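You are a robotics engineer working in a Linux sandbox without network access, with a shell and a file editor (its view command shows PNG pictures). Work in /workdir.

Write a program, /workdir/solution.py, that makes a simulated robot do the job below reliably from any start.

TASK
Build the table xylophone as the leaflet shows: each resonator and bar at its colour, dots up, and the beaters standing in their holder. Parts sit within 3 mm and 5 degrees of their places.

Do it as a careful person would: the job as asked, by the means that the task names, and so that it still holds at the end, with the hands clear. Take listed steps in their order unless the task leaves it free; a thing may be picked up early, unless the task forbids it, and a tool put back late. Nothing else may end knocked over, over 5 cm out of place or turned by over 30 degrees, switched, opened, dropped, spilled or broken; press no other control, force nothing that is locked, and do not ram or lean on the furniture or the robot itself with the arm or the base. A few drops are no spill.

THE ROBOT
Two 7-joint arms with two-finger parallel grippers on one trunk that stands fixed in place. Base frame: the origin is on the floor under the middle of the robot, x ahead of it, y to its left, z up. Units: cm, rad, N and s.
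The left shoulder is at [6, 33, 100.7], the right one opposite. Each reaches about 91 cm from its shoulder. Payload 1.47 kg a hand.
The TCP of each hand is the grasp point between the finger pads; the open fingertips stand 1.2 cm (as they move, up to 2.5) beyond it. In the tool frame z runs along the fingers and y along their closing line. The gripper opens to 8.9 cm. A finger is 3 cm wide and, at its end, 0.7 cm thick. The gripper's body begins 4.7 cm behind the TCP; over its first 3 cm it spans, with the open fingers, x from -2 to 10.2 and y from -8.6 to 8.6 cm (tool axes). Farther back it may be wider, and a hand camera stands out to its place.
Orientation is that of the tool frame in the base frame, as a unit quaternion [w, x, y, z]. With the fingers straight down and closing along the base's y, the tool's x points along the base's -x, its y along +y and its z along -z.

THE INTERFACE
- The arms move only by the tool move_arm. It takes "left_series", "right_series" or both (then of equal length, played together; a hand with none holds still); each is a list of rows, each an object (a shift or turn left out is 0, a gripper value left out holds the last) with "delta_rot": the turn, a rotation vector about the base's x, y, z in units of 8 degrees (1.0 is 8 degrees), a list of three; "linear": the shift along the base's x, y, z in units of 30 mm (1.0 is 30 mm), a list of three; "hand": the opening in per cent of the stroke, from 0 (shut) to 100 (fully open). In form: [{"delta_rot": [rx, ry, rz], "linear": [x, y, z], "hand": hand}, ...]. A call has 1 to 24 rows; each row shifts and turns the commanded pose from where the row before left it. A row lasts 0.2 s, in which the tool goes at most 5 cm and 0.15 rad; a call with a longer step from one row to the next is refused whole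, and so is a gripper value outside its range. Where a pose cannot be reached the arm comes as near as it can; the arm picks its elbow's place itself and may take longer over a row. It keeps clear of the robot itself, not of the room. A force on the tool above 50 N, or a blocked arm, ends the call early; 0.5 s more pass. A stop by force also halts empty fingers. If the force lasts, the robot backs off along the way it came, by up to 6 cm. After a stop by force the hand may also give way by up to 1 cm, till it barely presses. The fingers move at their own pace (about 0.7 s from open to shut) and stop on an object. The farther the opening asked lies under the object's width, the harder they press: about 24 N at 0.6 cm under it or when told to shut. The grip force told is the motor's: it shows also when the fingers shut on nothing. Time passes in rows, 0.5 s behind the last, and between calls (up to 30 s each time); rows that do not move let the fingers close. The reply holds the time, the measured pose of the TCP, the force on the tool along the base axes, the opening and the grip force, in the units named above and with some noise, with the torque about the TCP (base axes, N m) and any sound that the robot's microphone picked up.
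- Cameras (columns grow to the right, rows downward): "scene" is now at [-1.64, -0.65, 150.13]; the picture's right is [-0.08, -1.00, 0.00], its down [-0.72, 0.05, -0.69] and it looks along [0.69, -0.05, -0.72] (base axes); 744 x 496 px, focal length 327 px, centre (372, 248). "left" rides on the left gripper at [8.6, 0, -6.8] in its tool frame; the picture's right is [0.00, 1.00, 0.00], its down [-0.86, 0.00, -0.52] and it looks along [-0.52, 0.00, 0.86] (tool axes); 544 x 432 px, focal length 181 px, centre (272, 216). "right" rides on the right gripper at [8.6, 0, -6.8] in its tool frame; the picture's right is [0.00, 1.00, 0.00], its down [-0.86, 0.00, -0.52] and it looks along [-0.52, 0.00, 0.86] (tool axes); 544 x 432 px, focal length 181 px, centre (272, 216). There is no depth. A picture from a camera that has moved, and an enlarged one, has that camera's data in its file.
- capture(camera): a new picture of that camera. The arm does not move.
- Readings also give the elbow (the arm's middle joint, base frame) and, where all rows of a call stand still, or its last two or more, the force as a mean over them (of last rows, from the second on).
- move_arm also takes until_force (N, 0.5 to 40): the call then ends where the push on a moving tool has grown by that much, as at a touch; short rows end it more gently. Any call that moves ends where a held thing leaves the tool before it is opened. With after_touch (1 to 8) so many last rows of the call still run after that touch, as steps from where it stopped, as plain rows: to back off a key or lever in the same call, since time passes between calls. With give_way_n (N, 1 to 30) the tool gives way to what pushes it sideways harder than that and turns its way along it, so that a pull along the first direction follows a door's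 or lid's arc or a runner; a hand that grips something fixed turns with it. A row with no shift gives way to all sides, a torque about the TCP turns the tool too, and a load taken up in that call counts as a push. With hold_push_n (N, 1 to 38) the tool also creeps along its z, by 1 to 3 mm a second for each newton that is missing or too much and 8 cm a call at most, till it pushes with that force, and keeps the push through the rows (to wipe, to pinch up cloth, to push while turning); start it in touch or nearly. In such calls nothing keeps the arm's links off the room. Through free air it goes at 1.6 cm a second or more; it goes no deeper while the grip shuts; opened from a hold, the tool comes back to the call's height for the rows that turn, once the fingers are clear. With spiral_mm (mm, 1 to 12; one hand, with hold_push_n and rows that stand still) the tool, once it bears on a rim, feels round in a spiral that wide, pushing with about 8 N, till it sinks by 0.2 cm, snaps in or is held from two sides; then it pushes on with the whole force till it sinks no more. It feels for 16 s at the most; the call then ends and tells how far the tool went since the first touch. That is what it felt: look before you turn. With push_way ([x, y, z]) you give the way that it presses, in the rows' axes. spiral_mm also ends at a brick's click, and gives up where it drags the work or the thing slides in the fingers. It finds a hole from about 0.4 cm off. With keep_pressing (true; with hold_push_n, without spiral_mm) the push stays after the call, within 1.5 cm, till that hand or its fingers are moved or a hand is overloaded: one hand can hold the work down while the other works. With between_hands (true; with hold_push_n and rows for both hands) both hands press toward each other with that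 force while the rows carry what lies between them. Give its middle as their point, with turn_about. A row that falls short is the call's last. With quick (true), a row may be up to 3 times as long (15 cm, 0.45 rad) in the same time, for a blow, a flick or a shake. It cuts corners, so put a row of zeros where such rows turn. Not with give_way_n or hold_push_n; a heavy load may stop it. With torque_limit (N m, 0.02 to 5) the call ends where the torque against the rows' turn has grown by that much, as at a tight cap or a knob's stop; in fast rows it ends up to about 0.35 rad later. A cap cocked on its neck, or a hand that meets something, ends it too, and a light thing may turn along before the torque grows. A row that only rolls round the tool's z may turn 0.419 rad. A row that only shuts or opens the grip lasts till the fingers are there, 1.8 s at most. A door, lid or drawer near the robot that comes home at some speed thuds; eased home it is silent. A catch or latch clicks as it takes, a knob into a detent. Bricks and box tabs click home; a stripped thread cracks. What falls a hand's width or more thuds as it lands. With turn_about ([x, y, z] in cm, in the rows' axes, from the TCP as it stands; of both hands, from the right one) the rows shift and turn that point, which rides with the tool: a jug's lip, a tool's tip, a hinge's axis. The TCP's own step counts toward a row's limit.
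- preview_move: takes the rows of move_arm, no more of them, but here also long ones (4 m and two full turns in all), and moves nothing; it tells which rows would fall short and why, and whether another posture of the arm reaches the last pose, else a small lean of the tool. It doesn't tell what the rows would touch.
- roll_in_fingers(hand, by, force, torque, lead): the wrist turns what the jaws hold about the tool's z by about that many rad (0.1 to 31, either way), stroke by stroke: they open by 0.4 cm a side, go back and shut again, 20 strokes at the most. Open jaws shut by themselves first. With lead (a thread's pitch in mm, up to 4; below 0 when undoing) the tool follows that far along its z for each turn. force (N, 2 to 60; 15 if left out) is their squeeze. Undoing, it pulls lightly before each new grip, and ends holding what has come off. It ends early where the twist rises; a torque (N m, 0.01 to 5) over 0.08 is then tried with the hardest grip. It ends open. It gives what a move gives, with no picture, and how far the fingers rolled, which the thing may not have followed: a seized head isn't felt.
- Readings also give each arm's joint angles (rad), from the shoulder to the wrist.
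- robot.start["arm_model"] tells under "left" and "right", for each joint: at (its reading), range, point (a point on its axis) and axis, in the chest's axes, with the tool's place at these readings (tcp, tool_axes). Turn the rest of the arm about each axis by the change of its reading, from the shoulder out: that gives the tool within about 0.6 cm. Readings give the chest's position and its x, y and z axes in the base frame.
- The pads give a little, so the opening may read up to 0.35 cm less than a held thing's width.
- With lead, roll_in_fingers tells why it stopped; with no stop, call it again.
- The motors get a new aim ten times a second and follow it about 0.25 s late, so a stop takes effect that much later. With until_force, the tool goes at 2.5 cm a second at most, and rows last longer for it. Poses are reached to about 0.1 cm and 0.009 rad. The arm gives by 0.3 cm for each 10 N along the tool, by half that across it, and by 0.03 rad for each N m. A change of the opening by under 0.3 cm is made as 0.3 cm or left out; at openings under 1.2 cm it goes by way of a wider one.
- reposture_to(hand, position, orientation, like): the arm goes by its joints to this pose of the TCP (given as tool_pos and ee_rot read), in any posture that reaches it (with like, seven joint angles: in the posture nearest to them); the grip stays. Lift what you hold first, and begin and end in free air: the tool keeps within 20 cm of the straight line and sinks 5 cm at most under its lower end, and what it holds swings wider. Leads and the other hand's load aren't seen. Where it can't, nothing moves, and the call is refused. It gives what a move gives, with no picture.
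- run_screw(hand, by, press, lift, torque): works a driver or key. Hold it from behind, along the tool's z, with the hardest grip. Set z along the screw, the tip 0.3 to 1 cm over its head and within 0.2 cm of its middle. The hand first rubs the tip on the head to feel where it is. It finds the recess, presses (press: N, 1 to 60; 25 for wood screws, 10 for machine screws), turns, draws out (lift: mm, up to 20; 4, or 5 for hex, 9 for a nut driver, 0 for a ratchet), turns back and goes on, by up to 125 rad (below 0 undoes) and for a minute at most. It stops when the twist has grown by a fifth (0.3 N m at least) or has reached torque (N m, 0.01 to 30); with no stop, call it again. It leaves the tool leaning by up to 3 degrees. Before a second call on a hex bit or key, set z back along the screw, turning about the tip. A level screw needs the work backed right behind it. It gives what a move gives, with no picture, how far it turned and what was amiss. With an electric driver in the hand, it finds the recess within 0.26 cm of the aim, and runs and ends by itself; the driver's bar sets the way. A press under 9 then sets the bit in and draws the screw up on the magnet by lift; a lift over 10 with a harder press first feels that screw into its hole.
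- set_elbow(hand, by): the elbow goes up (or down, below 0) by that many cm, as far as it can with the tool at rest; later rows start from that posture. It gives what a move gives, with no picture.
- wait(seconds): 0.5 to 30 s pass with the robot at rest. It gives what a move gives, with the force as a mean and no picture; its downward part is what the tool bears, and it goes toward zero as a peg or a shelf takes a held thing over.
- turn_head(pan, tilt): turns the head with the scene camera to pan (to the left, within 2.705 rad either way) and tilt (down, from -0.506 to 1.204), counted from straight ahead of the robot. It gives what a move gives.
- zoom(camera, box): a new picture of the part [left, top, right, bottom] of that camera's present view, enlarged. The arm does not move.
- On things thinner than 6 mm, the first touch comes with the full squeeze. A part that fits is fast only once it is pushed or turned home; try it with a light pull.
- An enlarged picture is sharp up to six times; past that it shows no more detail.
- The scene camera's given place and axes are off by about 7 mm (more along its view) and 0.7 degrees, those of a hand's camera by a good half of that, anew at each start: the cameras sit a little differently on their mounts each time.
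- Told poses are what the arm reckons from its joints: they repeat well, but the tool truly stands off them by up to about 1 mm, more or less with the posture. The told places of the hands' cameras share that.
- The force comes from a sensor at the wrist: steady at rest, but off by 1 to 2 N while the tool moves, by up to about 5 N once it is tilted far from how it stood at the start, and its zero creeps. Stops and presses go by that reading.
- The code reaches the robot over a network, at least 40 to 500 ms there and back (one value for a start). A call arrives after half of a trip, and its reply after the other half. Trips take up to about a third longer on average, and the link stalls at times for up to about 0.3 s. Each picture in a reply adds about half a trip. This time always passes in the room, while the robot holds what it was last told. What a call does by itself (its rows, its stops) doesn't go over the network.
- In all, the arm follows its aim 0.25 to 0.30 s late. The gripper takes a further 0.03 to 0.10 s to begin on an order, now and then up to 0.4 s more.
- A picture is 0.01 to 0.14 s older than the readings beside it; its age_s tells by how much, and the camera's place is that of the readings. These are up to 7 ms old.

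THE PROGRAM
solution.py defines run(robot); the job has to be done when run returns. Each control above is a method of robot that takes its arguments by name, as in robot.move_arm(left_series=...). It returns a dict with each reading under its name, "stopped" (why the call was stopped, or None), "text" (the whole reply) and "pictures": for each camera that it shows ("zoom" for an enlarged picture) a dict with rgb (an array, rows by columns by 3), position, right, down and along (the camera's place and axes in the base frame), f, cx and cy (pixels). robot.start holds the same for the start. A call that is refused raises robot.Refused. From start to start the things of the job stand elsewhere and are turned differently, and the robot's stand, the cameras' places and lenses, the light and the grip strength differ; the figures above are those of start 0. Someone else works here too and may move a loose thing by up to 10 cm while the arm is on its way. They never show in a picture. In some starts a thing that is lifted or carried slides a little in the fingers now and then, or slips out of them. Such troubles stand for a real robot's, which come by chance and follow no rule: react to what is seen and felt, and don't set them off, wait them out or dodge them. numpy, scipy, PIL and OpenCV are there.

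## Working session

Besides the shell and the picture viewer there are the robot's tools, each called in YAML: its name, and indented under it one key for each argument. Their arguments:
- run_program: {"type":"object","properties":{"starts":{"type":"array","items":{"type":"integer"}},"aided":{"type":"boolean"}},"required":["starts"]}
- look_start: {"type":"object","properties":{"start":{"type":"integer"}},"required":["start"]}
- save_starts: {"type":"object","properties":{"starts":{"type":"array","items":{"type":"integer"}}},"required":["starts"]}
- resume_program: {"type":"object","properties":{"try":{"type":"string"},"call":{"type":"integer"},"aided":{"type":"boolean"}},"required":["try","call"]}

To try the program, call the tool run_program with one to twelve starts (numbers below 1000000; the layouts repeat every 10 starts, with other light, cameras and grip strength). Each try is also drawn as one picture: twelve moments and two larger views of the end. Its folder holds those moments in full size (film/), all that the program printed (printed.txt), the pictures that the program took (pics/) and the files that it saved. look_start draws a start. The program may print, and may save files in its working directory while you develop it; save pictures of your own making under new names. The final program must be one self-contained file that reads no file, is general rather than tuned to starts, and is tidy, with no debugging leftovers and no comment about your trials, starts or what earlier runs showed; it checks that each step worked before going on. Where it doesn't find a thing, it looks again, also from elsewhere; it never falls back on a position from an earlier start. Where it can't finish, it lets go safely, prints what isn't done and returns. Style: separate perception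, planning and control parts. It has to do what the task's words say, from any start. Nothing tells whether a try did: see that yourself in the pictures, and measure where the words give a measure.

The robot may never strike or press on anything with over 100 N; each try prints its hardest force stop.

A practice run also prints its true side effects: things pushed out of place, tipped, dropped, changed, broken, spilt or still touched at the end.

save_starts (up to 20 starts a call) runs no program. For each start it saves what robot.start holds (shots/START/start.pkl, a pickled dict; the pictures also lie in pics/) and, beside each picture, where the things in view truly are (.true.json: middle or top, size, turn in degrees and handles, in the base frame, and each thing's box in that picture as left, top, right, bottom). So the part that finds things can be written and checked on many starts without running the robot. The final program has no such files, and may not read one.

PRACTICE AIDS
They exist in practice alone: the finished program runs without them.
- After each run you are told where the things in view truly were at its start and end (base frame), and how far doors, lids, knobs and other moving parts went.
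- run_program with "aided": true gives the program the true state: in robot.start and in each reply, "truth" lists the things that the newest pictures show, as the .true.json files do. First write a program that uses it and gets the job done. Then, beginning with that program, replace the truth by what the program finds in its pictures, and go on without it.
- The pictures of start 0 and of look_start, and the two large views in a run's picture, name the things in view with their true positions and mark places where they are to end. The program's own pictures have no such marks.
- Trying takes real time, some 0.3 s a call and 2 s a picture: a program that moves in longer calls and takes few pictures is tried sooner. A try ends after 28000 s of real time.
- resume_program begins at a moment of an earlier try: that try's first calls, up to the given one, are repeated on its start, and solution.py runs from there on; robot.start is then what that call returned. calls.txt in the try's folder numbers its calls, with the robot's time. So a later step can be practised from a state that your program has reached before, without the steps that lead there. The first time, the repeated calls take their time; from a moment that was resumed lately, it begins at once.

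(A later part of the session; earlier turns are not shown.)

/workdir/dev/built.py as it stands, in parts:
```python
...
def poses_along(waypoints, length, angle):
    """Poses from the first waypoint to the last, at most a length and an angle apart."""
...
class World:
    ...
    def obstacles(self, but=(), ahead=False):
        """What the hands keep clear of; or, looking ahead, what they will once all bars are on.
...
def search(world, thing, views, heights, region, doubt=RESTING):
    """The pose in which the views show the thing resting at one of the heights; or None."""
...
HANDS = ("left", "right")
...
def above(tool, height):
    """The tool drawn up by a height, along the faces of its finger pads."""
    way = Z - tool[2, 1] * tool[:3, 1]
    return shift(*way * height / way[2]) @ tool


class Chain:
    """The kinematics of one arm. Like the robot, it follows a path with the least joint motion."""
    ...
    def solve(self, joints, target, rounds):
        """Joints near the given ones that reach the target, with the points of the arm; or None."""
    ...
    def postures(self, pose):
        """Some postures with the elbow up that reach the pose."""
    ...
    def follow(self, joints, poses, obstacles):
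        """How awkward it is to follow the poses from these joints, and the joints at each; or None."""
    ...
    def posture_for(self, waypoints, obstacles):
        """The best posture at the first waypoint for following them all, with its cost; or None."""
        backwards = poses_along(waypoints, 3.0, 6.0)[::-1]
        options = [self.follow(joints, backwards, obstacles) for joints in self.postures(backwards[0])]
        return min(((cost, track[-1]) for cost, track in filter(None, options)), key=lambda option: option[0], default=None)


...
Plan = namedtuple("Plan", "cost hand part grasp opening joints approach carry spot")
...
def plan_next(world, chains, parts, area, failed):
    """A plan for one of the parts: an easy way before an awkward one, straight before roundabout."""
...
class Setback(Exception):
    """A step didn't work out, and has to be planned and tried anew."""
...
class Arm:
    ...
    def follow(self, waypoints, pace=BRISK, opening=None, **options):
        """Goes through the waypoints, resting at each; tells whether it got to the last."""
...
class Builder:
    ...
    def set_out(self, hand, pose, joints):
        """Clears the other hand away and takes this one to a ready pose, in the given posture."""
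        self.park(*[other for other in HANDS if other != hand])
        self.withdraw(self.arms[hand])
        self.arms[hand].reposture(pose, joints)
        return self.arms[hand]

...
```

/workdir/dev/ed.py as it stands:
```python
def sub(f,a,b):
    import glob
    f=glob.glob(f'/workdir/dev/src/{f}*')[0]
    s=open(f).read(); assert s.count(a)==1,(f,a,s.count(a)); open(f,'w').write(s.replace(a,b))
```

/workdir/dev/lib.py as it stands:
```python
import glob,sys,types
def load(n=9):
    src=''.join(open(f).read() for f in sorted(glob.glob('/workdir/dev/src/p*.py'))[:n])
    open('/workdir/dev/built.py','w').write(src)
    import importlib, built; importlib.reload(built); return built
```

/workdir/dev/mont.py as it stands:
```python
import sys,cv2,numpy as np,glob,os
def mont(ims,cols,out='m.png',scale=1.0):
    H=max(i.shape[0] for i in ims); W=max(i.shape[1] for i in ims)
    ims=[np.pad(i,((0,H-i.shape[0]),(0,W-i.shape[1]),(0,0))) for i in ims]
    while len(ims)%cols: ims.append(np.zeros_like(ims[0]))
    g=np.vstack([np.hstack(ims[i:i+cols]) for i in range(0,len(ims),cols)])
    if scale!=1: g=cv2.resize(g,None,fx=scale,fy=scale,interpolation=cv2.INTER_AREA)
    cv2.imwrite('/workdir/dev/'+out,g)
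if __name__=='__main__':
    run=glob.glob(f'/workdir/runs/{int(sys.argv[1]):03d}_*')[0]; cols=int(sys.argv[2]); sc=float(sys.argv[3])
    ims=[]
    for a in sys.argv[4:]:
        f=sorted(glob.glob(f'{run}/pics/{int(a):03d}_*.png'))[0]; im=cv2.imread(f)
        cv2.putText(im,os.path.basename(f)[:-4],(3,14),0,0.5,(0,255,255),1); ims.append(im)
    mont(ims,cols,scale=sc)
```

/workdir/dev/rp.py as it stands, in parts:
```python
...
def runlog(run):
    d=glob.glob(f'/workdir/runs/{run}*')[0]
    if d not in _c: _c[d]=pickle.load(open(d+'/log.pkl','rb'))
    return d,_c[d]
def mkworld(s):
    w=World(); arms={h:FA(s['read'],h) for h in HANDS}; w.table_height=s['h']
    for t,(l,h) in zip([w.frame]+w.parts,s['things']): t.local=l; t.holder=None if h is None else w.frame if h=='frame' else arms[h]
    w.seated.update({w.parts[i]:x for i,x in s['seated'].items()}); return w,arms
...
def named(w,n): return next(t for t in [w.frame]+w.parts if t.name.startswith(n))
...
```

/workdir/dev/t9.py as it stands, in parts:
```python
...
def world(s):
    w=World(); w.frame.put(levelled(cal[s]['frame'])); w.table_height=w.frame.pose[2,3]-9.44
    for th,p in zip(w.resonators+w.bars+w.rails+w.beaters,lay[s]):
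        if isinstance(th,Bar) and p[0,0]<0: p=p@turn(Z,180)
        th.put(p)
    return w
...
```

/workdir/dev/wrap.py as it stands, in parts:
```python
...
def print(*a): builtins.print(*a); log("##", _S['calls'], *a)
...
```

View /workdir/dev/m.png

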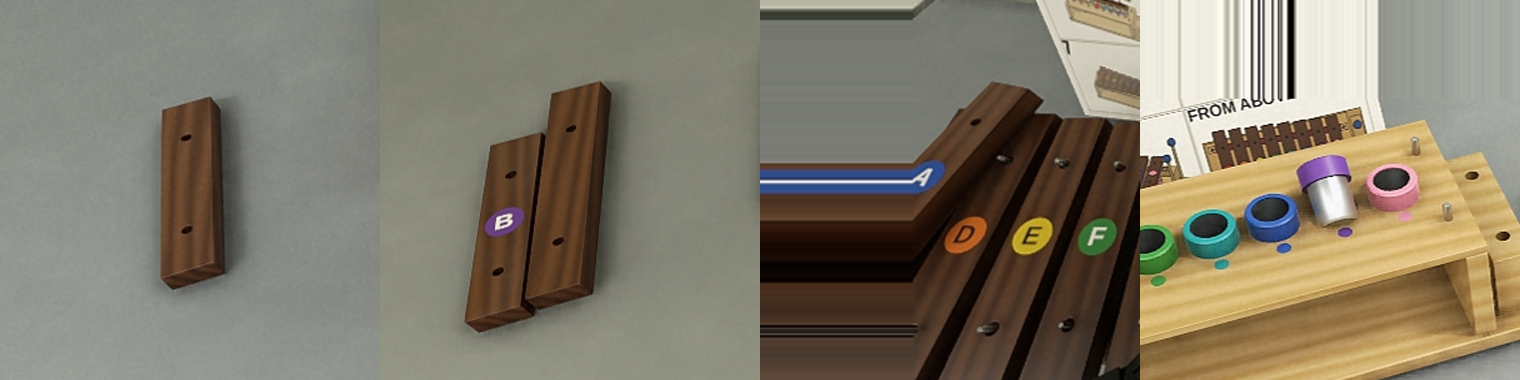

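```bash
cd /workdir/runs; show(){ awk -v a=$2 -v b=$3 '{n=$1; if($1=="=="||$1=="##")n=$2; if(n+0>0)c=n+0} c>=a&&c<=b' $1/out.txt | cut -c1-210; }; show 021_start33 418 436; echo; show 021_start33 148 156; echo; show 021_start34 166 172; echo; show 021_start34 339 345
```

```text
 418 t696 move l n24 [ 76.58  -3.82 100.14] az5.7 p55.9 r0.0 w3.19 F[0.5, 0.1, -1.7]   
 419 t697 move l n2 [ 76.6   -3.76 100.3 ] az5.5 p55.9 r0.1 w3.19 F[0.1, 0.4, -1.9]   
 420 t697 move l n24 [ 76.61  -3.76 100.26] az5.5 p55.9 r0.1 w3.19 F[0.2, 0.5, -1.6]   
 421 look left
       follow_held blue bar [ 0.06 -0.06 -0.08  0.02 -0.31  0.05] s0.85 n110
 422 t702 move l n24 [78.38 17.39 89.49] az-3.4 p59.7 r1.7 w3.25 F[-2.3, -1.6, 1.4]  stopped in row 22 (left hand): the force on the tool passed its limit at 61 N (the readings are from after the stop); the com
 423 t704 move l n13 [78.43 17.36 89.5 ] az-3.2 p59.5 r1.6 w3.25 F[-1.2, -1.6, -0.4] G stopped in row 3 (left hand): the force on the tool changed by as much as was asked; the commanded pose now lies on the row
 424 t705 move l n1 [78.56 17.46 89.49] az-2.7 p59.1 r1.7 w4.51 F[-0.1, 0.5, -1.2]   
 425 t706 move l n4 [78.56 17.58 93.48] az-2.7 p59.1 r1.7 w4.51 F[0.0, 0.4, -1.0]   
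## 425 Trying again: the left arm didn't get through: out of reach.
 426 t709 move l n11 [ 60.09  17.71 106.03] az-2.2 p58.9 r1.7 w4.51 F[0.4, 0.3, -1.5]   
 427 t712 repo l n0 [ 37.99  56.02 108.  ] az0.1 p45.1 r0.0 w4.51 F[0.4, -0.3, -0.8]   
 429 look scene
 430 look scene
 431 look scene
 432 look scene
       follow_frame frame [ 0.   -0.12  0.18  0.1   0.13  0.29] s0.06 n61
== 432 cpu39 purple bar left c0.9/0.1  pick [71.81 44.14 77.16] az-3.1 p55.9 r0.0 o4.5 place [78.67 -7.28 88.66] az7.7 p56.0 r0.2
 433 t723 repo l n0 [ 60.01  44.16 106.08] az-3.1 p55.8 r0.0 w4.51 F[0.4, 0.0, -1.2]   
 434 t726 move l n10 [71.8  44.08 86.21] az-3.3 p55.9 r0.1 w4.51 F[0.4, 0.2, -0.2]   
 435 look left
       follow_loose purple bar [ 0.02 -0.04 -0.01  0.    0.01 -0.07] s0.99 n188
 436 t728 move l n6 [71.83 44.02 79.73] az-3.1 p55.8 r0.0 w4.51 F[0.2, -0.1, -1.1]   

 148 look left
       follow_held blue resonator [-0.02 -0.03  0.04 -0.   -0.   -0.  ] s0.87 n76
 149 t254 move l n24 [61.12 34.05 83.82] az-28.8 p50.1 r0.1 w3.33 F[-0.2, 0.4, -1.1]   
 150 t257 move l n8 [57.09 43.17 81.14] az-28.7 p50.1 r0.2 w3.33 F[0.5, 0.5, -0.7]   
 151 t259 move l n13 [57.08 43.19 79.98] az-28.7 p50.1 r0.2 w3.33 F[0.2, 0.6, -0.5] G stopped in row 12 (left hand): the force on the tool changed by as much as was asked; the commanded pose now lies on the row
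 152 t260 move l n1 [57.08 43.19 79.98] az-28.7 p50.1 r0.2 w4.96 F[0.0, 0.8, -0.8]   
 153 t262 move l n4 [57.05 43.18 84.02] az-28.8 p50.1 r0.1 w4.96 F[-0.1, 0.3, -0.8]   
## 153 Trying again: the left arm didn't get through: out of reach.
 154 t265 move l n11 [ 57.01  43.18 106.08] az-28.7 p50.1 r0.2 w4.96 F[-0.2, 0.6, -1.2]   
 155 t269 repo l n0 [ 38.    55.99 107.92] az0.1 p45.2 r0.0 w4.96 F[-0.1, 0.3, -0.6]   

 166 t291 move r n24 [ 59.49 -40.18  81.72] az34.0 p50.2 r0.2 w3.48 F[0.0, -0.7, -0.6]   
 167 t292 move r n3 [ 57.8  -42.43  80.87] az34.0 p50.2 r0.2 w3.48 F[-0.1, -0.4, -0.9]   
 168 t295 move r n13 [ 57.85 -42.5   79.87] az33.8 p50.2 r0.3 w3.48 F[0.0, -0.4, 0.4] G stopped in row 11 (right hand): the force on the tool changed by as much as was asked; the commanded pose now lies on the 
 169 t296 move r n1 [ 57.85 -42.5   79.86] az33.8 p50.2 r0.3 w4.96 F[-0.2, -0.8, -0.4]   
 170 t298 move r n4 [ 57.79 -42.44  83.85] az33.8 p50.2 r0.3 w4.96 F[-0.1, -0.8, -0.6]   
## 170 Trying again: the right arm didn't get through: out of reach.
 171 t301 move r n11 [ 57.73 -42.35 106.15] az33.8 p50.2 r0.3 w4.96 F[0.1, -0.8, -0.6]   
 172 t304 repo r n0 [ 37.98 -55.96 108.02] az0.0 p45.0 r0.0 w4.96 F[0.9, -0.1, -0.7]   

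 339 look left
       follow_held yellow bar [ 0.07 -0.05  0.05  0.01  0.21 -0.21] s0.88 n105
 340 t574 move l n20 [77.91 38.99 77.87] az0.3 p55.9 r0.1 w3.2 F[0.8, -0.1, -1.1]   
 341 t577 move l n13 [77.97 39.05 77.06] az0.3 p56.2 r0.1 w3.2 F[0.6, -0.6, -0.2] G stopped in row 10 (left hand): the force on the tool changed by as much as was asked; the commanded pose now lies on the row's
 342 t578 move l n1 [77.97 39.05 77.05] az0.3 p56.2 r0.1 w4.52 F[0.7, -0.3, -0.3]   
 343 t579 move l n4 [77.96 39.02 81.04] az0.3 p56.2 r0.1 w4.52 F[0.7, -0.2, -0.4]   
## 343 Trying again: the left arm didn't get through: out of reach.
 344 t582 move l n14 [ 59.91  38.97 106.12] az0.4 p56.2 r-0.0 w4.52 F[1.0, 0.0, -0.3]   
 345 t586 repo l n0 [ 37.94  56.06 108.03] az0.2 p45.0 r-0.1 w4.52 F[0.8, -0.4, -0.2]   
```

```bash
cd /workdir/runs; show(){ awk -v a=$2 -v b=$3 '{n=$1; if($1=="=="||$1=="##")n=$2; if(n+0>0)c=n+0} c>=a&&c<=b' $1/out.txt | cut -c1-170; }; show 021_start33 412 418; echo; show 021_start33 142 148; echo; show 021_start34 158 165; echo; show 021_start34 333 338; sed -n 1,200p /workdir/dev/src/p1_geometry.py
```

```text
 412 t685 move l n6 [80.78 32.94 79.65] az1.5 p56.1 r-0.2 w4.51 F[0.2, 0.5, -1.3]   
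 413 look left
       follow_loose blue bar [-0.01 -0.02  0.01 -0.   -0.03 -0.  ] s1.00 n182
 414 t686 move l n2 [80.78 32.91 79.63] az1.5 p56.1 r-0.2 w4.51 F[0.3, 0.4, -1.1]   
 415 t688 move l n8 [80.79 32.91 77.17] az1.5 p56.1 r-0.2 w4.51 F[0.2, 0.5, -1.0] G  
 416 t689 move l n1 [80.79 32.91 77.16] az1.5 p56.1 r-0.2 w3.19 F[0.2, 0.3, -0.9]   
 417 t690 move l n3 [80.74 32.92 79.23] az1.5 p56.1 r-0.2 w3.19 F[0.1, 0.2, -1.9]   
 418 t696 move l n24 [ 76.58  -3.82 100.14] az5.7 p55.9 r0.0 w3.19 F[0.5, 0.1, -1.7]   

 142 t239 move l n8 [56.78 42.5  80.42] az3.4 p50.2 r-0.1 w4.96 F[0.1, 0.6, -1.1] G  
 143 t241 move l n1 [56.78 42.5  80.44] az3.6 p50.2 r-0.1 w3.36 F[0.1, 0.6, -1.1]   
 144 t242 move l n3 [56.78 42.49 82.38] az3.4 p50.2 r-0.1 w3.36 F[0.3, 0.4, -1.4]   
 145 t247 move l n22 [75.    2.93 92.88] az-28.5 p50.1 r-0.0 w3.36 F[0.1, 0.9, -1.1]   
 146 t248 move l n2 [75.04  2.97 92.88] az-28.4 p50.1 r-0.2 w3.36 F[0.2, 0.7, -1.1]   
 147 t249 move l n24 [75.05  2.86 92.96] az-28.4 p50.1 r-0.2 w3.36 F[0.1, 0.7, -1.3]   
 148 look left
       follow_held blue resonator [-0.02 -0.03  0.04 -0.   -0.   -0.  ] s0.87 n76

 158 t275 move r n2 [ 57.81 -42.36  82.43] az-2.2 p50.1 r0.2 w5.0 F[0.3, -0.6, -0.7]   
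 159 t278 move r n8 [ 57.79 -42.36  79.86] az-2.2 p50.1 r0.2 w5.0 F[0.3, -0.3, -0.5] G  
 160 t278 move r n1 [ 57.8  -42.35  79.88] az-2.2 p50.1 r0.2 w3.48 F[0.1, -0.2, -0.1]   
 161 t280 move r n3 [ 57.78 -42.3   81.83] az-2.0 p50.1 r0.1 w3.48 F[0.2, -0.7, -0.8]   
 162 t284 move r n20 [ 79.37 -12.99  92.27] az34.2 p50.0 r-0.4 w3.48 F[-0.1, -1.0, -1.3]   
 163 t285 move r n2 [ 79.39 -12.98  92.54] az34.1 p50.1 r-0.2 w3.48 F[0.1, -0.6, -0.7]   
 164 t286 move r n21 [ 79.4  -12.88  92.52] az34.1 p50.1 r-0.2 w3.48 F[-0.2, -0.9, -1.0]   
 165 look right
       follow_held purple resonator [-0.05 -0.05 -0.13 -0.03  0.03  0.  ] s0.71 n65

 333 t560 move l n8 [78.   39.13 77.1 ] az0.6 p55.8 r-0.1 w4.52 F[0.6, -0.2, -0.4] G  
 334 t562 move l n1 [78.   39.14 77.12] az0.4 p55.8 r-0.0 w3.2 F[0.7, 0.1, 0.1]   
 335 t563 move l n3 [77.98 39.08 78.99] az0.4 p55.7 r-0.0 w3.2 F[0.6, -0.3, -1.1]   
 336 t567 move l n17 [81.3  15.16 92.82] az-1.0 p55.8 r-0.2 w3.2 F[0.8, 0.0, -1.3]   
 337 t568 move l n1 [81.39 15.25 92.68] az-1.0 p55.8 r-0.2 w3.2 F[0.9, -0.2, -1.1]   
 338 t569 move l n18 [81.4  15.18 92.77] az-1.0 p55.8 r-0.2 w3.2 F[0.9, -0.1, -1.1]   
"""Builds the table xylophone: resonators, pin rails, bars, then the beaters.

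Units are cm, degrees (rad for joints) and N. A pose is a 4x4 matrix.
Parts of this file: geometry, models of the things, perception, planning, control, the job.
"""
from collections import namedtuple
from contextlib import suppress
from functools import lru_cache
from itertools import product

import cv2
import numpy as np
from scipy.optimize import least_squares
from scipy.spatial.transform import Rotation

# ======================================================================================
# Geometry
# ======================================================================================

X, Y, Z = np.eye(3)
inv = np.linalg.inv
norm = np.linalg.norm


def shift(x=0.0, y=0.0, z=0.0):
    pose = np.eye(4)
    pose[:3, 3] = x, y, z
    return pose


def turn(axis, degrees=1.0):
    """The turn about an axis through the origin; the axis' length multiplies the angle."""
    pose = np.eye(4)
    pose[:3, :3] = cv2.Rodrigues(np.radians(degrees) * np.asarray(axis, float))[0]
    return pose


def unit(vectors):
    return vectors / np.maximum(norm(vectors, axis=-1, keepdims=True), 1e-9)


def heading(vector):
    return np.degrees(np.arctan2(vector[1], vector[0]))


def raised(pose, by):
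    return shift(z=by) @ pose


def levelled(pose):
    return shift(*pose[:3, 3]) @ turn(Z, heading(pose[:3, 0]))


def moved(pose, points):
    return points @ pose[:3, :3].T + pose[:3, 3]


def nudged(pose, step):
    """The pose shifted by step[:3] and turned on the spot by the rotation vector step[3:]."""
    result = turn(step[3:]) @ pose
    result[:3, 3] = pose[:3, 3] + step[:3]
    return result


def step_between(start, end):
    """The step that nudges start into end."""
    rotation = Rotation.from_matrix(end[:3, :3] @ start[:3, :3].T)
    return np.r_[end[:3, 3] - start[:3, 3], rotation.as_rotvec(degrees=True)]


def gap_between(start, end):
    """Distance and angle between two poses."""
    step = step_between(start, end)
    return norm(step[:3]), norm(step[3:])


def poses_along(waypoints, length, angle):
    """Poses from the first waypoint to the last, at most a length and an angle apart."""
    poses = [waypoints[0]]
    for start, end in zip(waypoints, waypoints[1:]):
        step = step_between(start, end)
        count = int(np.ceil(max(norm(step[:3]) / length, norm(step[3:]) / angle, 1e-3)))
        poses += [nudged(start, step * (i + 1) / count) for i in range(count)]
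    return poses


Solid = namedtuple("Solid", "pose half round")


def box(xs, ys, zs):
    limits = np.array([xs, ys, zs], float)
    return Solid(shift(*limits.mean(axis=1)), np.ptp(limits, axis=1) / 2, False)


def cylinder(radius, zs, x=0.0, y=0.0):
    return box((x - radius, x + radius), (y - radius, y + radius), zs)._replace(round=True)


def posed(pose, solids, grow=0.0):
    return [Solid(pose @ solid.pose, solid.half + grow, solid.round) for solid in solids]


def skin(solid, spacing):
    """Points all over the surface of a solid."""
    counts = np.ceil(2 * solid.half / spacing).astype(int) + 1
    grid = np.array(list(product(*[np.linspace(-1, 1, count) for count in counts])))
    grid = grid[np.abs(grid).max(axis=1) == 1]
    if solid.round:
        grid[:, :2] = unit(grid[:, :2]) * np.abs(grid[:, :2]).max(axis=1, keepdims=True)
    return moved(solid.pose, grid * solid.half)


class Solids:
    """Boxes and cylinders that answer for many points at once."""

    def __init__(self, solids):
        poses = np.array([solid.pose for solid in solids])
        self.centres, self.axes = poses[:, :3, 3], poses[:, :3, :3]
        self.halves = np.array([solid.half for solid in solids])
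        self.round = np.array([solid.round for solid in solids])

    def _beyond(self, points, which):
        local = np.abs((points[None] - self.centres[which, None]) @ self.axes[which])
        is_round = self.round[which]
        local[is_round, :, 0] = np.hypot(local[is_round, :, 0], local[is_round, :, 1])
        local[is_round, :, 1] = -1e3
        beyond = local - self.halves[which, None]
        return norm(np.maximum(beyond, 0), axis=2) + np.minimum(beyond.max(axis=2), 0)

    def distance(self, points, limit):
        """Distance of each point from the nearest solid, at most limit; negative inside."""
        middle = (points.min(axis=0) + points.max(axis=0)) / 2
        radius = norm(points - middle, axis=1).max()
        near = np.flatnonzero(self._beyond(middle[None], slice(None))[:, 0] < radius + limit)
        return self._beyond(points, near).min(axis=0, initial=limit)

    def hide(self, eye, points):
        """Which points a solid hides from the eye."""
        origin = (eye - self.centres[:, None]) @ self.axes
        ray = (points - eye) @ self.axes + 1e-9
        half = self.halves[:, None]
        middle, width = -origin / ray, np.abs(half / ray)
        square = (ray[..., :2] ** 2).sum(axis=2)
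        nearest = -(origin[..., :2] * ray[..., :2]).sum(axis=2) / square
        chord = nearest ** 2 - ((origin[..., :2] ** 2).sum(axis=2) - half[..., 0] ** 2) / square
        middle[self.round, :, :2] = nearest[self.round, :, None]
        width[self.round, :, :2] = (np.sign(chord) * np.sqrt(np.abs(chord)))[self.round, :, None]
        enter, leave = (middle - width).max(axis=2), (middle + width).min(axis=2)
        return ((enter < leave) & (enter < 1) & (leave > 0)).any(axis=0)
```

```bash
cd /workdir/runs; ls 021_start33 | head; grep -E '^ *(145|146|147|418|419|420)\b' 021_start33/calls.txt | cut -c1-400; grep -E '^== (134|406) ' 021_start33/out.txt;  grep -E '^== (150|325) ' 021_start34/out.txt; cd ../dev; python3 - <<'E'
from rp import *
for r,c in [('021_start33',148),('021_start33',421),('021_start34',165),('021_start34',339)]:
    d,L=runlog(r); s=next(l for l in L['looks'] if l['call']==c); h=s['cam']; print(r,c,h,s['read'][h+'_joint angles'],s['read'][h+'_elbow'],s['read'][h+'_tool_pos'])
print(L['model']['left']['range'],L['model']['right']['range'])
E
```

```text
calls.txt
film
film.png
log.pkl
out.txt
pics
printed.txt
solution.py
145 246.9 s move_arm
146 247.9 s move_arm
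147 248.8 s move_arm
418 695.6 s move_arm
419 696.6 s move_arm
420 697.4 s move_arm
== 134 cpu18 blue resonator left c0.4/0.0  pick [56.84 42.63 80.4 ] az3.5 p50.0 r0.0 o5.0 place [78.61 -4.77 86.52] az-34.9 p50.0 r0.1
== 406 cpu32 blue bar left c0.7/0.1  pick [80.79 32.92 77.21] az1.5 p56.0 r-0.0 o4.5 place [76.7  -5.41 88.72] az5.7 p56.0 r0.1
== 150 cpu19 purple resonator right c0.4/0.0  pick [ 57.83 -41.99  79.95] az-2.3 p50.0 r-0.0 o5.0 place [82.59 -8.94 86.35] az38.7 p50.0 r-0.0
== 325 cpu28 yellow bar left c0.3/0.0  pick [77.93 39.04 77.17] az0.5 p55.9 r0.0 o4.5 place [82.38  8.35 88.36] az-1.6 p56.0 r0.0
021_start33 148 left [3.061, -1.286, -1.641, 1.054, 1.382, -0.894, -2.513] [34.51, 30.01, 108.61] [75.05, 2.86, 92.96]
021_start33 421 left [3.058, -1.328, -1.557, 1.255, -2.285, 1.382, 1.333] [34.81, 30.09, 107.8] [76.61, -3.76, 100.26]
021_start34 165 right [-2.864, -1.253, 2.236, 0.49, -1.642, -0.941, 2.227] [34.91, -29.09, 106.81] [79.4, -12.88, 92.52]
021_start34 339 left [3.067, -1.363, -1.66, 0.946, 0.977, -1.026, -2.075] [35.09, 30.02, 106.29] [81.4, 15.18, 92.77]
[[-3.05433, 3.05433], [-2.02458, 2.05949], [-3.05433, 3.05433], [-0.05236, 3.15905], [-3.05433, 3.05433], [-1.65806, 3.10669], [-3.05433, 3.05433]] [[-3.05433, 3.05433], [-2.02458, 2.05949], [-3.05433, 3.05433], [-0.05236, 3.15905], [-3.05433, 3.05433], [-1.65806, 3.10669], [-3.05433, 3.05433]]
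```

```bash
cd /workdir/dev; grep -c "out of reach" ../runs/0{10,16,18,20,21}*/out.txt | grep -v ':0'; cat > t35.py <<'E'
from rp import *
for r,c0,n in [('021_start33',134,'blue r'),('021_start33',406,'blue b'),('021_start34',150,'purple r'),('021_start34',325,'yellow b')]:
    d,L=runlog(r); s=L['states'][c0]; w,_=mkworld(s)
    chains={h:Chain(L['model'][h],np.array(s['read']['chest position'])) for h in HANDS}
    plan=plan_next(w,chains,[named(w,n)],s['area'],[]); h=plan.hand; print(r,n,h,'plan',plan.joints)
    ch=chains[h]; res=ch.follow(plan.joints,poses_along(plan.approach+plan.carry[1:],3,6),w.obstacles([plan.part])); print('  ',None if res is None else res[1][::6])
    for l in L['looks']:
        if c0<l['call']<c0+16 and l['cam']==h: print('   real',l['call'],np.array(l['read'][h+'_joint angles']),l['read'][h+'_elbow'])
print(np.array(L['model']['left']['axis']),np.array(L['model']['left']['point']),L['model']['left']['at'])
E
python3 t35.py
```

```text
../runs/021_start33/out.txt:2
../runs/021_start34/out.txt:2
021_start33 blue r left plan [ 0.45 -0.39 -0.7   2.49 -0.5   0.11  0.21]
   None
   real 138 [ 1.89 -0.25 -2.1   2.66  0.03 -0.51 -0.3 ] [13.4, 40.9, 128.39]
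   real 140 [ 2.14 -0.54 -2.31  2.62  0.16 -0.73 -0.54] [18.91, 46.21, 124.1]
   real 148 [ 3.06 -1.29 -1.64  1.05  1.38 -0.89 -2.51] [34.51, 30.01, 108.61]
021_start33 blue b left plan [ 1.94  0.23 -2.23  2.16 -1.9  -0.34  1.93]
   None
   real 411 [ 2.51 -0.93 -2.4   1.52 -2.19  0.29  1.67] [29.01, 45.31, 114.98]
   real 413 [ 2.51 -1.09 -2.37  1.48 -2.42  0.35  1.78] [30.49, 46.51, 110.91]
   real 421 [ 3.06 -1.33 -1.56  1.25 -2.29  1.38  1.33] [34.81, 30.09, 107.8]
021_start34 purple r right plan [-2.27  0.55  2.07  2.39 -1.06  0.27  0.62]
   None
   real 155 [-2.53 -0.38  2.07  2.53 -0.84 -0.71  0.72] [19.6, -29.11, 126.9]
   real 157 [-2.64 -0.68  2.21  2.49 -0.67 -0.95  0.72] [26.4, -26.61, 121.4]
   real 165 [-2.86 -1.25  2.24  0.49 -1.64 -0.94  2.23] [34.91, -29.09, 106.81]
021_start34 yellow b left plan [ 1.   -0.47 -1.19  2.34 -1.43  0.13  1.  ]
   [[ 1.   -0.47 -1.19  2.34 -1.43  0.13  1.  ]
 [ 1.87 -0.73 -1.93  1.99 -2.1   0.3   1.47]
 [ 2.18 -1.19 -2.1   1.63 -2.41  0.4   1.49]
 [ 2.16 -1.05 -2.09  1.66 -2.22  0.36  1.41]
 [ 2.35 -0.96 -2.05  1.65 -2.05  0.51  1.4 ]
 [ 2.76 -1.08 -2.05  1.4  -2.01  0.73  1.4 ]]
   real 329 [ 2.71 -0.78 -2.65  1.86  0.34 -0.44 -0.63] [28.7, 40.8, 118.3]
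   real 331 [ 2.68 -0.96 -2.62  1.8   0.26 -0.54 -0.64] [31.1, 42.39, 113.69]
   real 339 [ 3.07 -1.36 -1.66  0.95  0.98 -1.03 -2.08] [35.09, 30.02, 106.29]
[[ 0.    0.   -1.  ]
 [ 0.63  0.78  0.  ]
 [ 0.21 -0.17 -0.96]
 [ 0.42  0.91 -0.07]
 [-0.84  0.42  0.34]
 [ 0.44  0.9  -0.  ]
 [ 0.   -0.    1.  ]] [[ 6.   33.    0.  ]
 [ 6.   33.    0.  ]
 [-0.11 37.93 28.23]
 [ 4.53 35.89 29.59]
 [36.04 20.98 25.33]
 [36.04 20.98 25.33]
 [42.85 17.62 15.62]] [0.67928, -0.27122, -0.25447, 2.17817, -0.07156, 1.22801, -2.68048]
```

```bash
cd /workdir/dev; cat > t36.py <<'E'
from rp import *
import re
def fwd(ch,j,poses):
    T=[]
    for p in poses:
        s=ch.solve(j,p,8)
        if not s: break
        j=s[0]; T.append(j)
    return np.array(T)
if __name__=='__main__':
  for r,c0,n in [('021_start33',134,'blue r'),('021_start33',406,'blue b'),('021_start34',150,'purple r'),('021_start34',325,'yellow b')]:
    d,L=runlog(r); s=L['states'][c0]; w,_=mkworld(s)
    chains={h:Chain(L['model'][h],np.array(s['read']['chest position'])) for h in HANDS}
    plan=plan_next(w,chains,[named(w,n)],s['area'],[]); h=plan.hand; print(r,n,h,'plan',plan.joints)
    ch=chains[h]; P=poses_along(plan.approach+plan.carry[1:],3,6); ob=w.obstacles([plan.part])
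    for j in ch.postures(P[-1]):
        o=ch.follow(j,P[::-1],ob)
        if o: 
            T=fwd(ch,o[1][-1],P); print(f'  c{o[0]:.2f} end',j[:4],'start',o[1][-1][:4],'fwd end',T[-1][:4],len(T)-len(P),'min|j2|',np.abs(o[1][:,1]).min().round(2))
    for j in ch.postures(P[0]):
        o=ch.follow(j,P,ob); print('  F start',j[:4],None if not o else (round(o[0],2),o[1][-1][:4]))
E
python3 t36.py
```

```text
021_start33 blue r left plan [ 0.45 -0.39 -0.7   2.49 -0.5   0.11  0.21]
  c1.86 end [0.33 0.98 0.21 1.31] start [-1.07 -0.1   0.63  2.01] fwd end [0.37 0.97 0.19 1.31] 0 min|j2| 0.02
  c0.98 end [0.09 1.08 0.51 1.22] start [ 0.45 -0.39 -0.7   2.49] fwd end [ 3.59 -0.97 -3.03  1.27] 0 min|j2| 0.05
  c1.23 end [ 0.81  1.05 -0.48  1.17] start [ 1.32 -0.47 -1.13  2.06] fwd end [ 0.72  1.01 -0.31  1.18] 0 min|j2| 0.0
  c1.56 end [-0.02  1.16  0.73  1.18] start [-2.55  0.11  2.29  1.95] fwd end [-0.05  1.18  0.78  1.17] 0 min|j2| 0.11
  F start [ 0.23 -0.35 -0.43  2.52] None
  F start [ 0.46 -0.4  -0.7   2.49] (np.float64(1.18), array([0.05, 1.1 , 0.57, 1.2 ]))
  F start [-0.11 -0.32 -0.03  2.49] None
  F start [ 0.63 -0.46 -0.89  2.46] (np.float64(0.84), array([0.08, 1.08, 0.52, 1.22]))
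  F start [ 0.07 -0.33 -0.23  2.51] None
  F start [-0.47 -0.32  0.33  2.45] None
021_start33 blue b left plan [ 1.94  0.23 -2.23  2.16 -1.9  -0.34  1.93]
  c1.88 end [0.55 0.92 0.05 1.19] start [ 1.94  0.23 -2.23  2.16] fwd end [ 3.32 -1.06 -2.37  1.19] 0 min|j2| 0.16
  F start [-0.12 -0.23  0.04  2.5 ] None
  F start [-0.17 -0.23  0.24  2.51] None
  F start [-0.36 -0.22  0.51  2.43] None
  F start [ 0.16 -0.21 -0.31  2.41] None
  F start [ 0.69 -0.27 -0.8   2.35] None
  F start [-0.15 -0.23  0.14  2.52] None
  F start [-0.61 -0.25  0.76  2.38] None
021_start34 purple r right plan [-2.27  0.55  2.07  2.39 -1.06  0.27  0.62]
  c1.82 end [-0.15  1.03  0.61  1.36] start [-2.27  0.55  2.07  2.39] fwd end [-2.86 -1.09  2.55  0.76] -5 min|j2| 0.06
  F start [ 0.27 -0.32 -0.44  2.49] None
  F start [ 0.52 -0.37 -0.74  2.47] None
  F start [-0.1  -0.29 -0.03  2.46] None
  F start [ 0.73 -0.46 -0.96  2.42] None
  F start [-0.48 -0.3   0.36  2.42] (np.float64(1.98), array([0.13, 0.93, 0.26, 1.29]))
021_start34 yellow b left plan [ 1.   -0.47 -1.19  2.34 -1.43  0.13  1.  ]
  c1.83 end [ 0.74  0.98 -0.6   1.45] start [-0.31 -0.07 -0.05  2.1 ] fwd end [ 0.74  0.98 -0.6   1.45] 0 min|j2| 0.02
  c1.45 end [ 0.52  0.91 -0.38  1.32] start [ 1.   -0.47 -1.19  2.34] fwd end [ 2.85 -1.17 -2.1   1.33] 0 min|j2| 0.21
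  F start [ 0.44 -0.26 -0.58  2.5 ] None
  F start [ 0.53 -0.26 -0.75  2.47] None
  F start [ 0.12 -0.21 -0.09  2.4 ] None
  F start [-0.37 -0.07  0.01  2.11] (np.float64(1.88), array([ 0.75,  0.98, -0.6 ,  1.45]))
  F start [ 0.21 -0.08 -0.52  2.07] None
  F start [ 0.67 -0.28 -0.92  2.41] None
  F start [-0.65 -0.24  0.63  2.34] None
```

```bash
cd /workdir/runs; python3 - <<'E'
import glob,re
for d in sorted(glob.glob('0[12]*')):
    try: L=open(d+'/out.txt').read().split('\n')
    except: continue
    o=[]; cur=None; n=0
    for l in L:
        if l.startswith('=='): cur=l; n+=1; c0=int(l.split()[1]) if l.split()[1].isdigit() else 0
        elif 'left the tool' in l and not l.startswith('##') and cur:
            name=re.search(r'(\w+ (resonator|bar)|pin rail|beater)',cur)[0]; p=[float(x) for x in l.split('[')[1].split(']')[0].split()]
            m=re.search(r'pick \[(.*?)\]',cur); q=[float(x) for x in m[1].split()] if m else [0,0,0]
            o.append(f"{name}@{n} dz{p[2]-q[2]:.0f} dxy{((p[0]-q[0])**2+(p[1]-q[1])**2)**.5:.0f}")
    if n>10 or o: print(d,n,o)
E
```

```text
013_start0 12 []
016_start22 21 []
018_start21 23 []
018_start23 32 ['red resonator@1 dz11 dxy0', 'orange resonator@3 dz2 dxy0', 'teal bar@17 dz15 dxy8']
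018_start24 26 ['red resonator@1 dz11 dxy0']
018_start25 5 ['red resonator@1 dz11 dxy13']
018_start26 26 ['orange resonator@2 dz12 dxy0', 'orange bar@13 dz2 dxy0', 'purple bar@19 dz16 dxy1', 'pink bar@21 dz11 dxy0']
018_start27 20 []
020_start27 26 ['purple resonator@7 dz2 dxy0', 'blue bar@19 dz16 dxy0', 'purple bar@21 dz12 dxy0', 'purple bar@22 dz2 dxy0']
020_start28 19 []
020_start29 20 []
021_start30 27 ['green resonator@4 dz13 dxy21', 'blue resonator@9 dz2 dxy0']
021_start31 23 []
021_start32 23 ['red bar@15 dz2 dxy0', 'blue bar@21 dz14 dxy0']
021_start33 21 []
021_start34 25 []
021_start35 22 []
021_start36 9 ['purple resonator@7 dz12 dxy0']
021_start37 16 ['yellow bar@15 dz16 dxy0']
021_start38 22 []
021_start39 23 []
```

```bash
cd /workdir/runs; show(){ awk -v a=$2 -v b=$3 '{n=$1; if($1=="=="||$1=="##")n=$2; if(n+0>0)c=n+0} c>=a&&c<=b' $1/out.txt | cut -c1-130; }; show 021_start36 178 203; cd ../dev; python3 rp.py 021_start36 4 1.6 160,120,400,340 $(awk '$2=="look" && $1>=184 && $1<=201{print $1}' ../runs/021_start36/out.txt)
```

```text
 178 look scene
       follow_frame frame [-0.12  0.03  0.07  0.05  0.07  0.09] s0.95 n860
== 178 cpu20 purple resonator right c1.8/0.3  pick [ 64.31 -54.02  77.51] az93.4 p17.3 r0.0 o5.0 place [77.77 -9.96 86.32] az32.0 
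 179 t302 repo r n0 [ 60.05 -54.01 106.19] az93.8 p17.3 r0.2 w2.44 F[0.4, 0.1, 0.4]   
 180 t305 move r n9 [ 64.25 -54.06  86.46] az92.8 p17.3 r-0.2 w4.97 F[0.0, 0.1, 0.5]   
 181 look right
       follow_loose purple resonator [ 0.11  0.05 -0.05  0.02  0.01  0.04] s0.88 n96
 182 t307 move r n6 [ 64.37 -53.99  79.9 ] az92.8 p17.2 r-0.2 w4.97 F[0.0, 0.4, 0.2]   
 183 look right
       follow_loose purple resonator [ 0.02  0.04  0.01 -0.    0.12  1.  ] s0.95 n104
 184 t308 move r n2 [ 64.37 -53.97  79.91] az93.9 p17.4 r-0.2 w4.97 F[0.0, 0.3, 0.2]   
 185 t310 move r n8 [ 64.37 -53.97  77.55] az93.8 p17.4 r-0.2 w4.97 F[-0.1, 0.3, 0.4] G  
 186 t312 move r n1 [ 64.37 -53.97  77.55] az93.8 p17.3 r-0.2 w3.47 F[0.0, 0.3, 0.4]   
 187 t313 move r n3 [ 64.4  -53.96  79.47] az93.9 p17.3 r-0.2 w3.47 F[0.0, 0.3, -0.1]   
 188 t319 move r n24 [ 76.95 -12.19  92.98] az29.2 p63.3 r-4.2 w3.47 F[-0.2, 0.2, 0.1]   
 189 t320 move r n4 [ 77.62 -10.02  90.39] az32.1 p65.8 r-0.1 w3.47 F[-0.2, 0.0, -0.1]   
 190 look right
       follow_held purple resonator [ 0.17  0.02 -0.11  0.06 -0.1  -0.  ] s0.66 n67
       SLID [ 0.16 -0.07 -0.11 -0.   -0.12 -0.  ]
       follow_frame frame [ 0.08 -0.09 -0.1   0.05  0.08 -0.07] s0.83 n640
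 191 t321 move r n2 [ 77.5  -10.13  89.49] az32.1 p65.8 r-0.1 w3.47 F[-0.3, 0.1, 0.0]   
 192 look right
       follow_held purple resonator [ 0.26  0.15 -0.6   0.03 -0.01 -0.  ] s0.68 n69
       SLID [ 0.3  -0.01 -0.6   0.02 -0.03 -0.  ]
       follow_frame frame [-0.03 -0.03 -0.09  0.06  0.11  0.  ] s0.84 n666
 193 t322 move r n2 [ 77.22 -10.33  90.1 ] az32.1 p65.8 r-0.1 w3.47 F[0.1, 0.1, -0.1]   
 194 t324 move r n2 [ 77.33 -10.33  90.08] az32.1 p65.8 r-0.1 w3.47 F[-0.1, 0.1, -0.1]   
 195 t326 move r n17 [ 77.39 -10.25  88.85] az32.2 p66.3 r-0.1 w3.47 F[0.1, 0.2, 0.6] G stopped in row 10 (right hand): the force 
 196 look right
       follow_held purple resonator [ 0.13  0.08 -0.21 -0.01 -0.02 -0.  ] s0.75 n76
       SLID [ 0.15 -0.   -0.21 -0.02 -0.01 -0.  ]
 197 t327 move r n1 [ 77.28 -10.26  88.85] az32.3 p65.8 r-0.4 w4.99 F[-0.2, 0.1, 0.3]   
 198 t329 move r n5 [ 77.33 -10.33  93.82] az32.3 p65.8 r-0.4 w4.99 F[-0.1, 0.1, 0.1]   
 199 look right
       follow_frame frame [ 0.03  0.05 -0.1   0.04  0.1   0.03] s0.83 n646
       seated_pose purple resonator [ 0.41 -0.06  0.    0.   -0.   -0.  ] s0.08 n9
 200 t331 move r n3 [ 77.31 -10.33  96.82] az32.3 p65.8 r-0.4 w4.99 F[-0.2, 0.1, 0.0]   
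 201 look right
       follow_frame frame [-0.    0.02 -0.08 -0.04  0.1  -0.01] s0.83 n637
       seated_pose purple resonator [ 0.17 -0.16  0.   -0.   -0.    0.  ] s0.07 n8
## 201 Trying again: the purple resonator isn't in its seat.
 202 t334 move r n11 [ 59.85 -10.44 106.12] az32.2 p65.4 r-0.6 w4.99 F[-0.3, 0.0, -0.1]   
 203 t336 repo r n0 [ 37.98 -56.03 108.02] az0.1 p45.1 r-0.1 w4.99 F[0.0, -0.3, -0.1]   
```

View /workdir/dev/m.png

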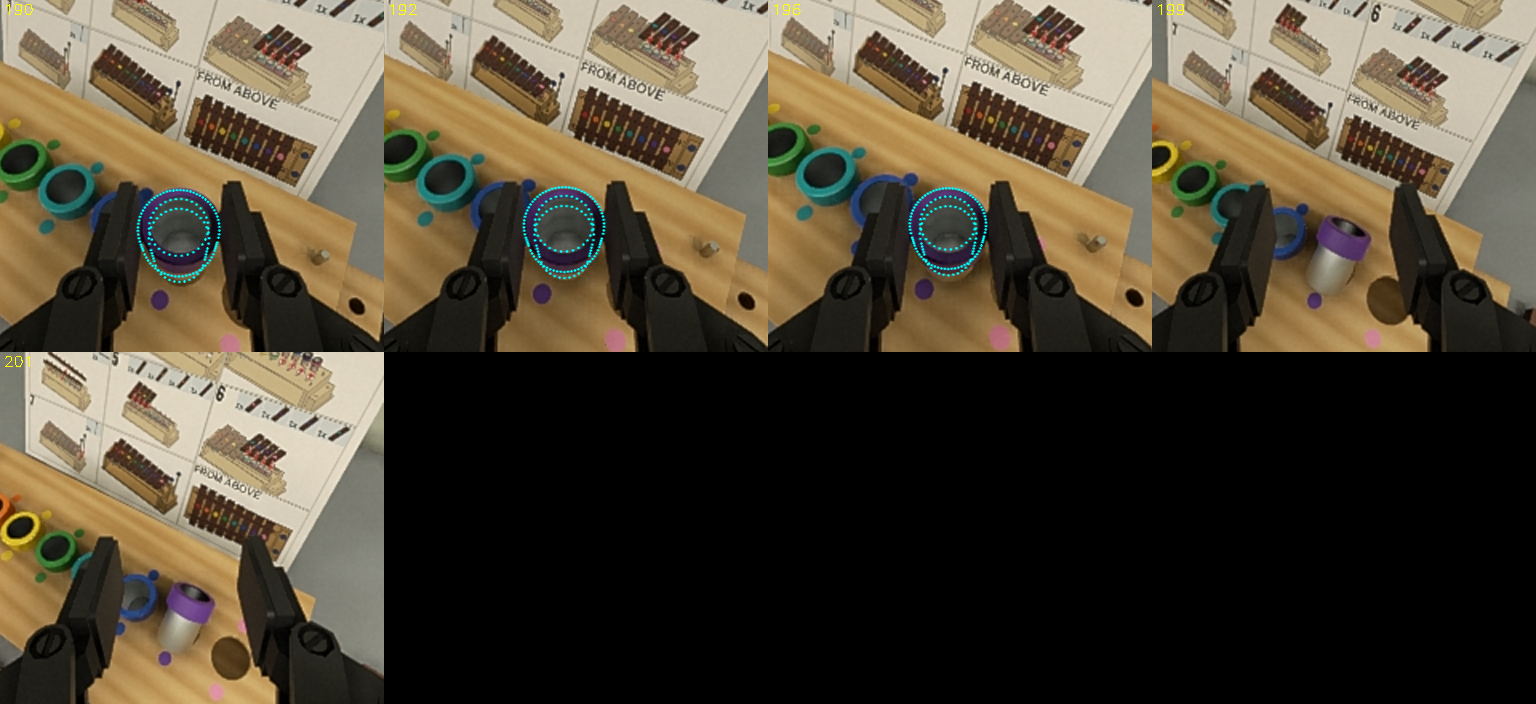

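```bash
cd /workdir/dev; cat > t37.py <<'E'
from t36 import *
import re
E=[]
for r in ['021_start3%d'%i for i in range(10)]:
    d,L=runlog(r); txt=open(d+'/out.txt').read().split('\n'); ch={h:Chain(L['model'][h],np.array(L['end']['read']['chest position'])) for h in HANDS}
    looks=[l for l in L['looks'] if l['cam']!='scene']
    for a,b in zip(looks,looks[1:]):
        h=a['cam']; seg=[x for x in txt if re.match(r'\s*\d+ t',x) and a['call']<int(x.split()[0])<b['call']]
        if b['cam']!=h or any('repo' in x for x in seg) or not any(t[1]==h for t in b['things']) or any(t[1]==h for t in a['things']): continue
        A,Bb=FA(a['read'],h).pose,FA(b['read'],h).pose; zs=max(float(x.split('[')[1].split(']')[0].split()[2]) for x in seg)
        top=max(zs,Bb[2,3]+1); P=poses_along([A,above(A,top-A[2,3]),above(Bb,top-Bb[2,3]),Bb],2,4)
        T=fwd(ch[h],np.array(a['read'][h+'_joint angles']),P); real=np.array(b['read'][h+'_joint angles'])
        if len(T)==len(P): E.append((np.abs(T[-1]-real)[:3].max(),np.abs(T[:,1]).min(),r[-2:],a['call'],T[0][:3],T[-1][:3],real[:3]))
e=np.array([x[:2] for x in E]); print(len(e),np.percentile(e[:,0],[50,75,90,97]))
for x in sorted(E,key=lambda x:-x[0])[:12]: print(round(x[0],2),round(x[1],2),*x[2:])
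print('neg j2 at end',sum(x[6][1]<0 for x in E))
E
python3 t37.py
```

```text
198 [0.01 0.03 0.06 0.21]
2.0 0.58 34 331 [ 2.68 -0.96 -2.62] [ 3.89 -0.85 -3.66] [ 3.07 -1.36 -1.66]
1.38 0.09 33 140 [ 2.14 -0.54 -2.31] [ 3.51 -0.64 -3.02] [ 3.06 -1.29 -1.64]
0.78 0.63 33 413 [ 2.51 -1.09 -2.36] [ 3.27 -0.87 -2.34] [ 3.06 -1.33 -1.56]
0.34 0.61 35 366 [-0.69  1.15  0.71] [0.11 0.66 0.34] [-0.13  0.74  0.67]
0.31 0.37 30 427 [ 0.37  0.83 -0.7 ] [0.6  1.14 0.2 ] [ 0.78  1.12 -0.1 ]
0.24 0.37 32 361 [-0.75  0.77  0.63] [0.58 1.11 0.31] [0.5  1.15 0.55]
0.21 0.53 31 242 [-0.64  1.32  1.25] [0.32 0.6  0.18] [ 0.5   0.59 -0.03]
0.14 0.5 38 287 [-0.32  0.9   0.61] [0.3  0.75 0.26] [0.2  0.78 0.41]
0.12 0.52 37 282 [-0.34  0.92  0.66] [0.14 0.7  0.4 ] [0.06 0.73 0.52]
0.11 0.36 34 376 [-0.06  0.62  0.18] [0.45 0.98 0.13] [0.39 0.99 0.24]
0.1 0.72 39 424 [-0.61  1.19  0.05] [0.55 0.87 0.02] [ 0.64  0.87 -0.08]
0.09 0.01 34 54 [ 0.15  0.19 -0.14] [ 0.25  0.74 -0.02] [ 0.35  0.74 -0.11]
neg j2 at end 3
```

```bash
cd /workdir/dev; export OMP_NUM_THREADS=1; (python3 t9.py 0 0 10 11 12 13 14 > o1.txt &  python3 t9.py 0 0 15 16 17 18 19 > o2.txt; wait); cat o1.txt o2.txt > base9.txt; python3 - <<'E'
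from ed import sub
sub('p4','''((0.3, 0), (0.7, -0.7), (-0.1, 0.7)), wrists):''','''((0.3, 0), (0.7, -0.7), (-0.1, 0.7), (-1.0, 1.2)), wrists):''')
sub('p4','''        """The best posture at the first waypoint for following them all, with its cost; or None."""
        backwards = poses_along(waypoints, 3.0, 6.0)[::-1]
        options = [self.follow(joints, backwards, obstacles) for joints in self.postures(backwards[0])]
        return min(((cost, track[-1]) for cost, track in filter(None, options)), key=lambda option: option[0], default=None)
''','''        """The best joints at the first waypoint for following them all; or None.

        Small differences grow where the upper arm passes upright, so the postures beside it must do too.
        """
        poses = poses_along(waypoints, 3.0, 6.0)
        backwards = [self.follow(joints, poses[::-1], obstacles) for joints in self.postures(poses[-1])]
        starts = [track[-1] for _, track in filter(None, backwards)] + self.postures(poses[0])
        forwards = [self.follow(joints, poses, obstacles) for joints in starts]
        swivel = np.array([0.15, 0, -0.15, 0, 0, 0, 0])
        for _, track in sorted(filter(None, forwards), key=lambda option: option[0]):
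            if all(self.follow(track[0] + side * swivel, poses, obstacles) for side in (-1, 1)):
                return track[0]
        return None
''')
sub('p4','''            posture = approach and self.chains[hand].posture_for(approach + carry[1:], self.obstacles)
            if posture:
                return Plan(cost, hand, part, grasp, pick.opening, posture[1], approach, carry, spot)
''','''            if approach and (joints := self.chains[hand].posture_for(approach + carry[1:], self.obstacles)) is not None:
                return Plan(cost, hand, part, grasp, pick.opening, joints, approach, carry, spot)
''')
sub('p6','''        posture = self.chains[hand].posture_for(waypoints, self.world.obstacles())
        if not posture:
            raise Setback(f"the {hand} arm can't get to its viewpoints")
        arm = self.set_out(hand, waypoints[0], posture[1])
''','''        joints = self.chains[hand].posture_for(waypoints, self.world.obstacles())
        if joints is None:
            raise Setback(f"the {hand} arm can't get to its viewpoints")
        arm = self.set_out(hand, waypoints[0], joints)
''')
E
time (python3 t9.py 0 0 10 11 12 13 14 > o1.txt &  python3 t9.py 0 0 15 16 17 18 19 > o2.txt; wait); cat o1.txt o2.txt > new9.txt; for f in base9 new9; do grep -c STAGE $f.txt; grep -c FAIL $f.txt; wc -l $f.txt; done; diff <(cut -c1-48 base9.txt) <(cut -c1-48 new9.txt) | head -30
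```

```text
26
0
56 base9.txt
24
0
56 new9.txt
10c10
<   orange bar      r STAGE [ 62. -18.] c1.0/0.0 p
---
>   orange bar      r  c2.1/0.8 pick az-8 p56 r0 o
33c33
<  A  beater 2        r STAGE [56.  5.] c1.8/0.3 p
---
>  A  beater 2        r STAGE [56.  5.] c1.8/0.0 p
54c54
<   purple bar      l STAGE [62. -6.] c0.9/0.0 pic
---
>   purple bar      l  c2.6/0.6 pick az-28 p62 r0 
real	1m38.211s
user	3m0.666s
sys	0m0.625s
```

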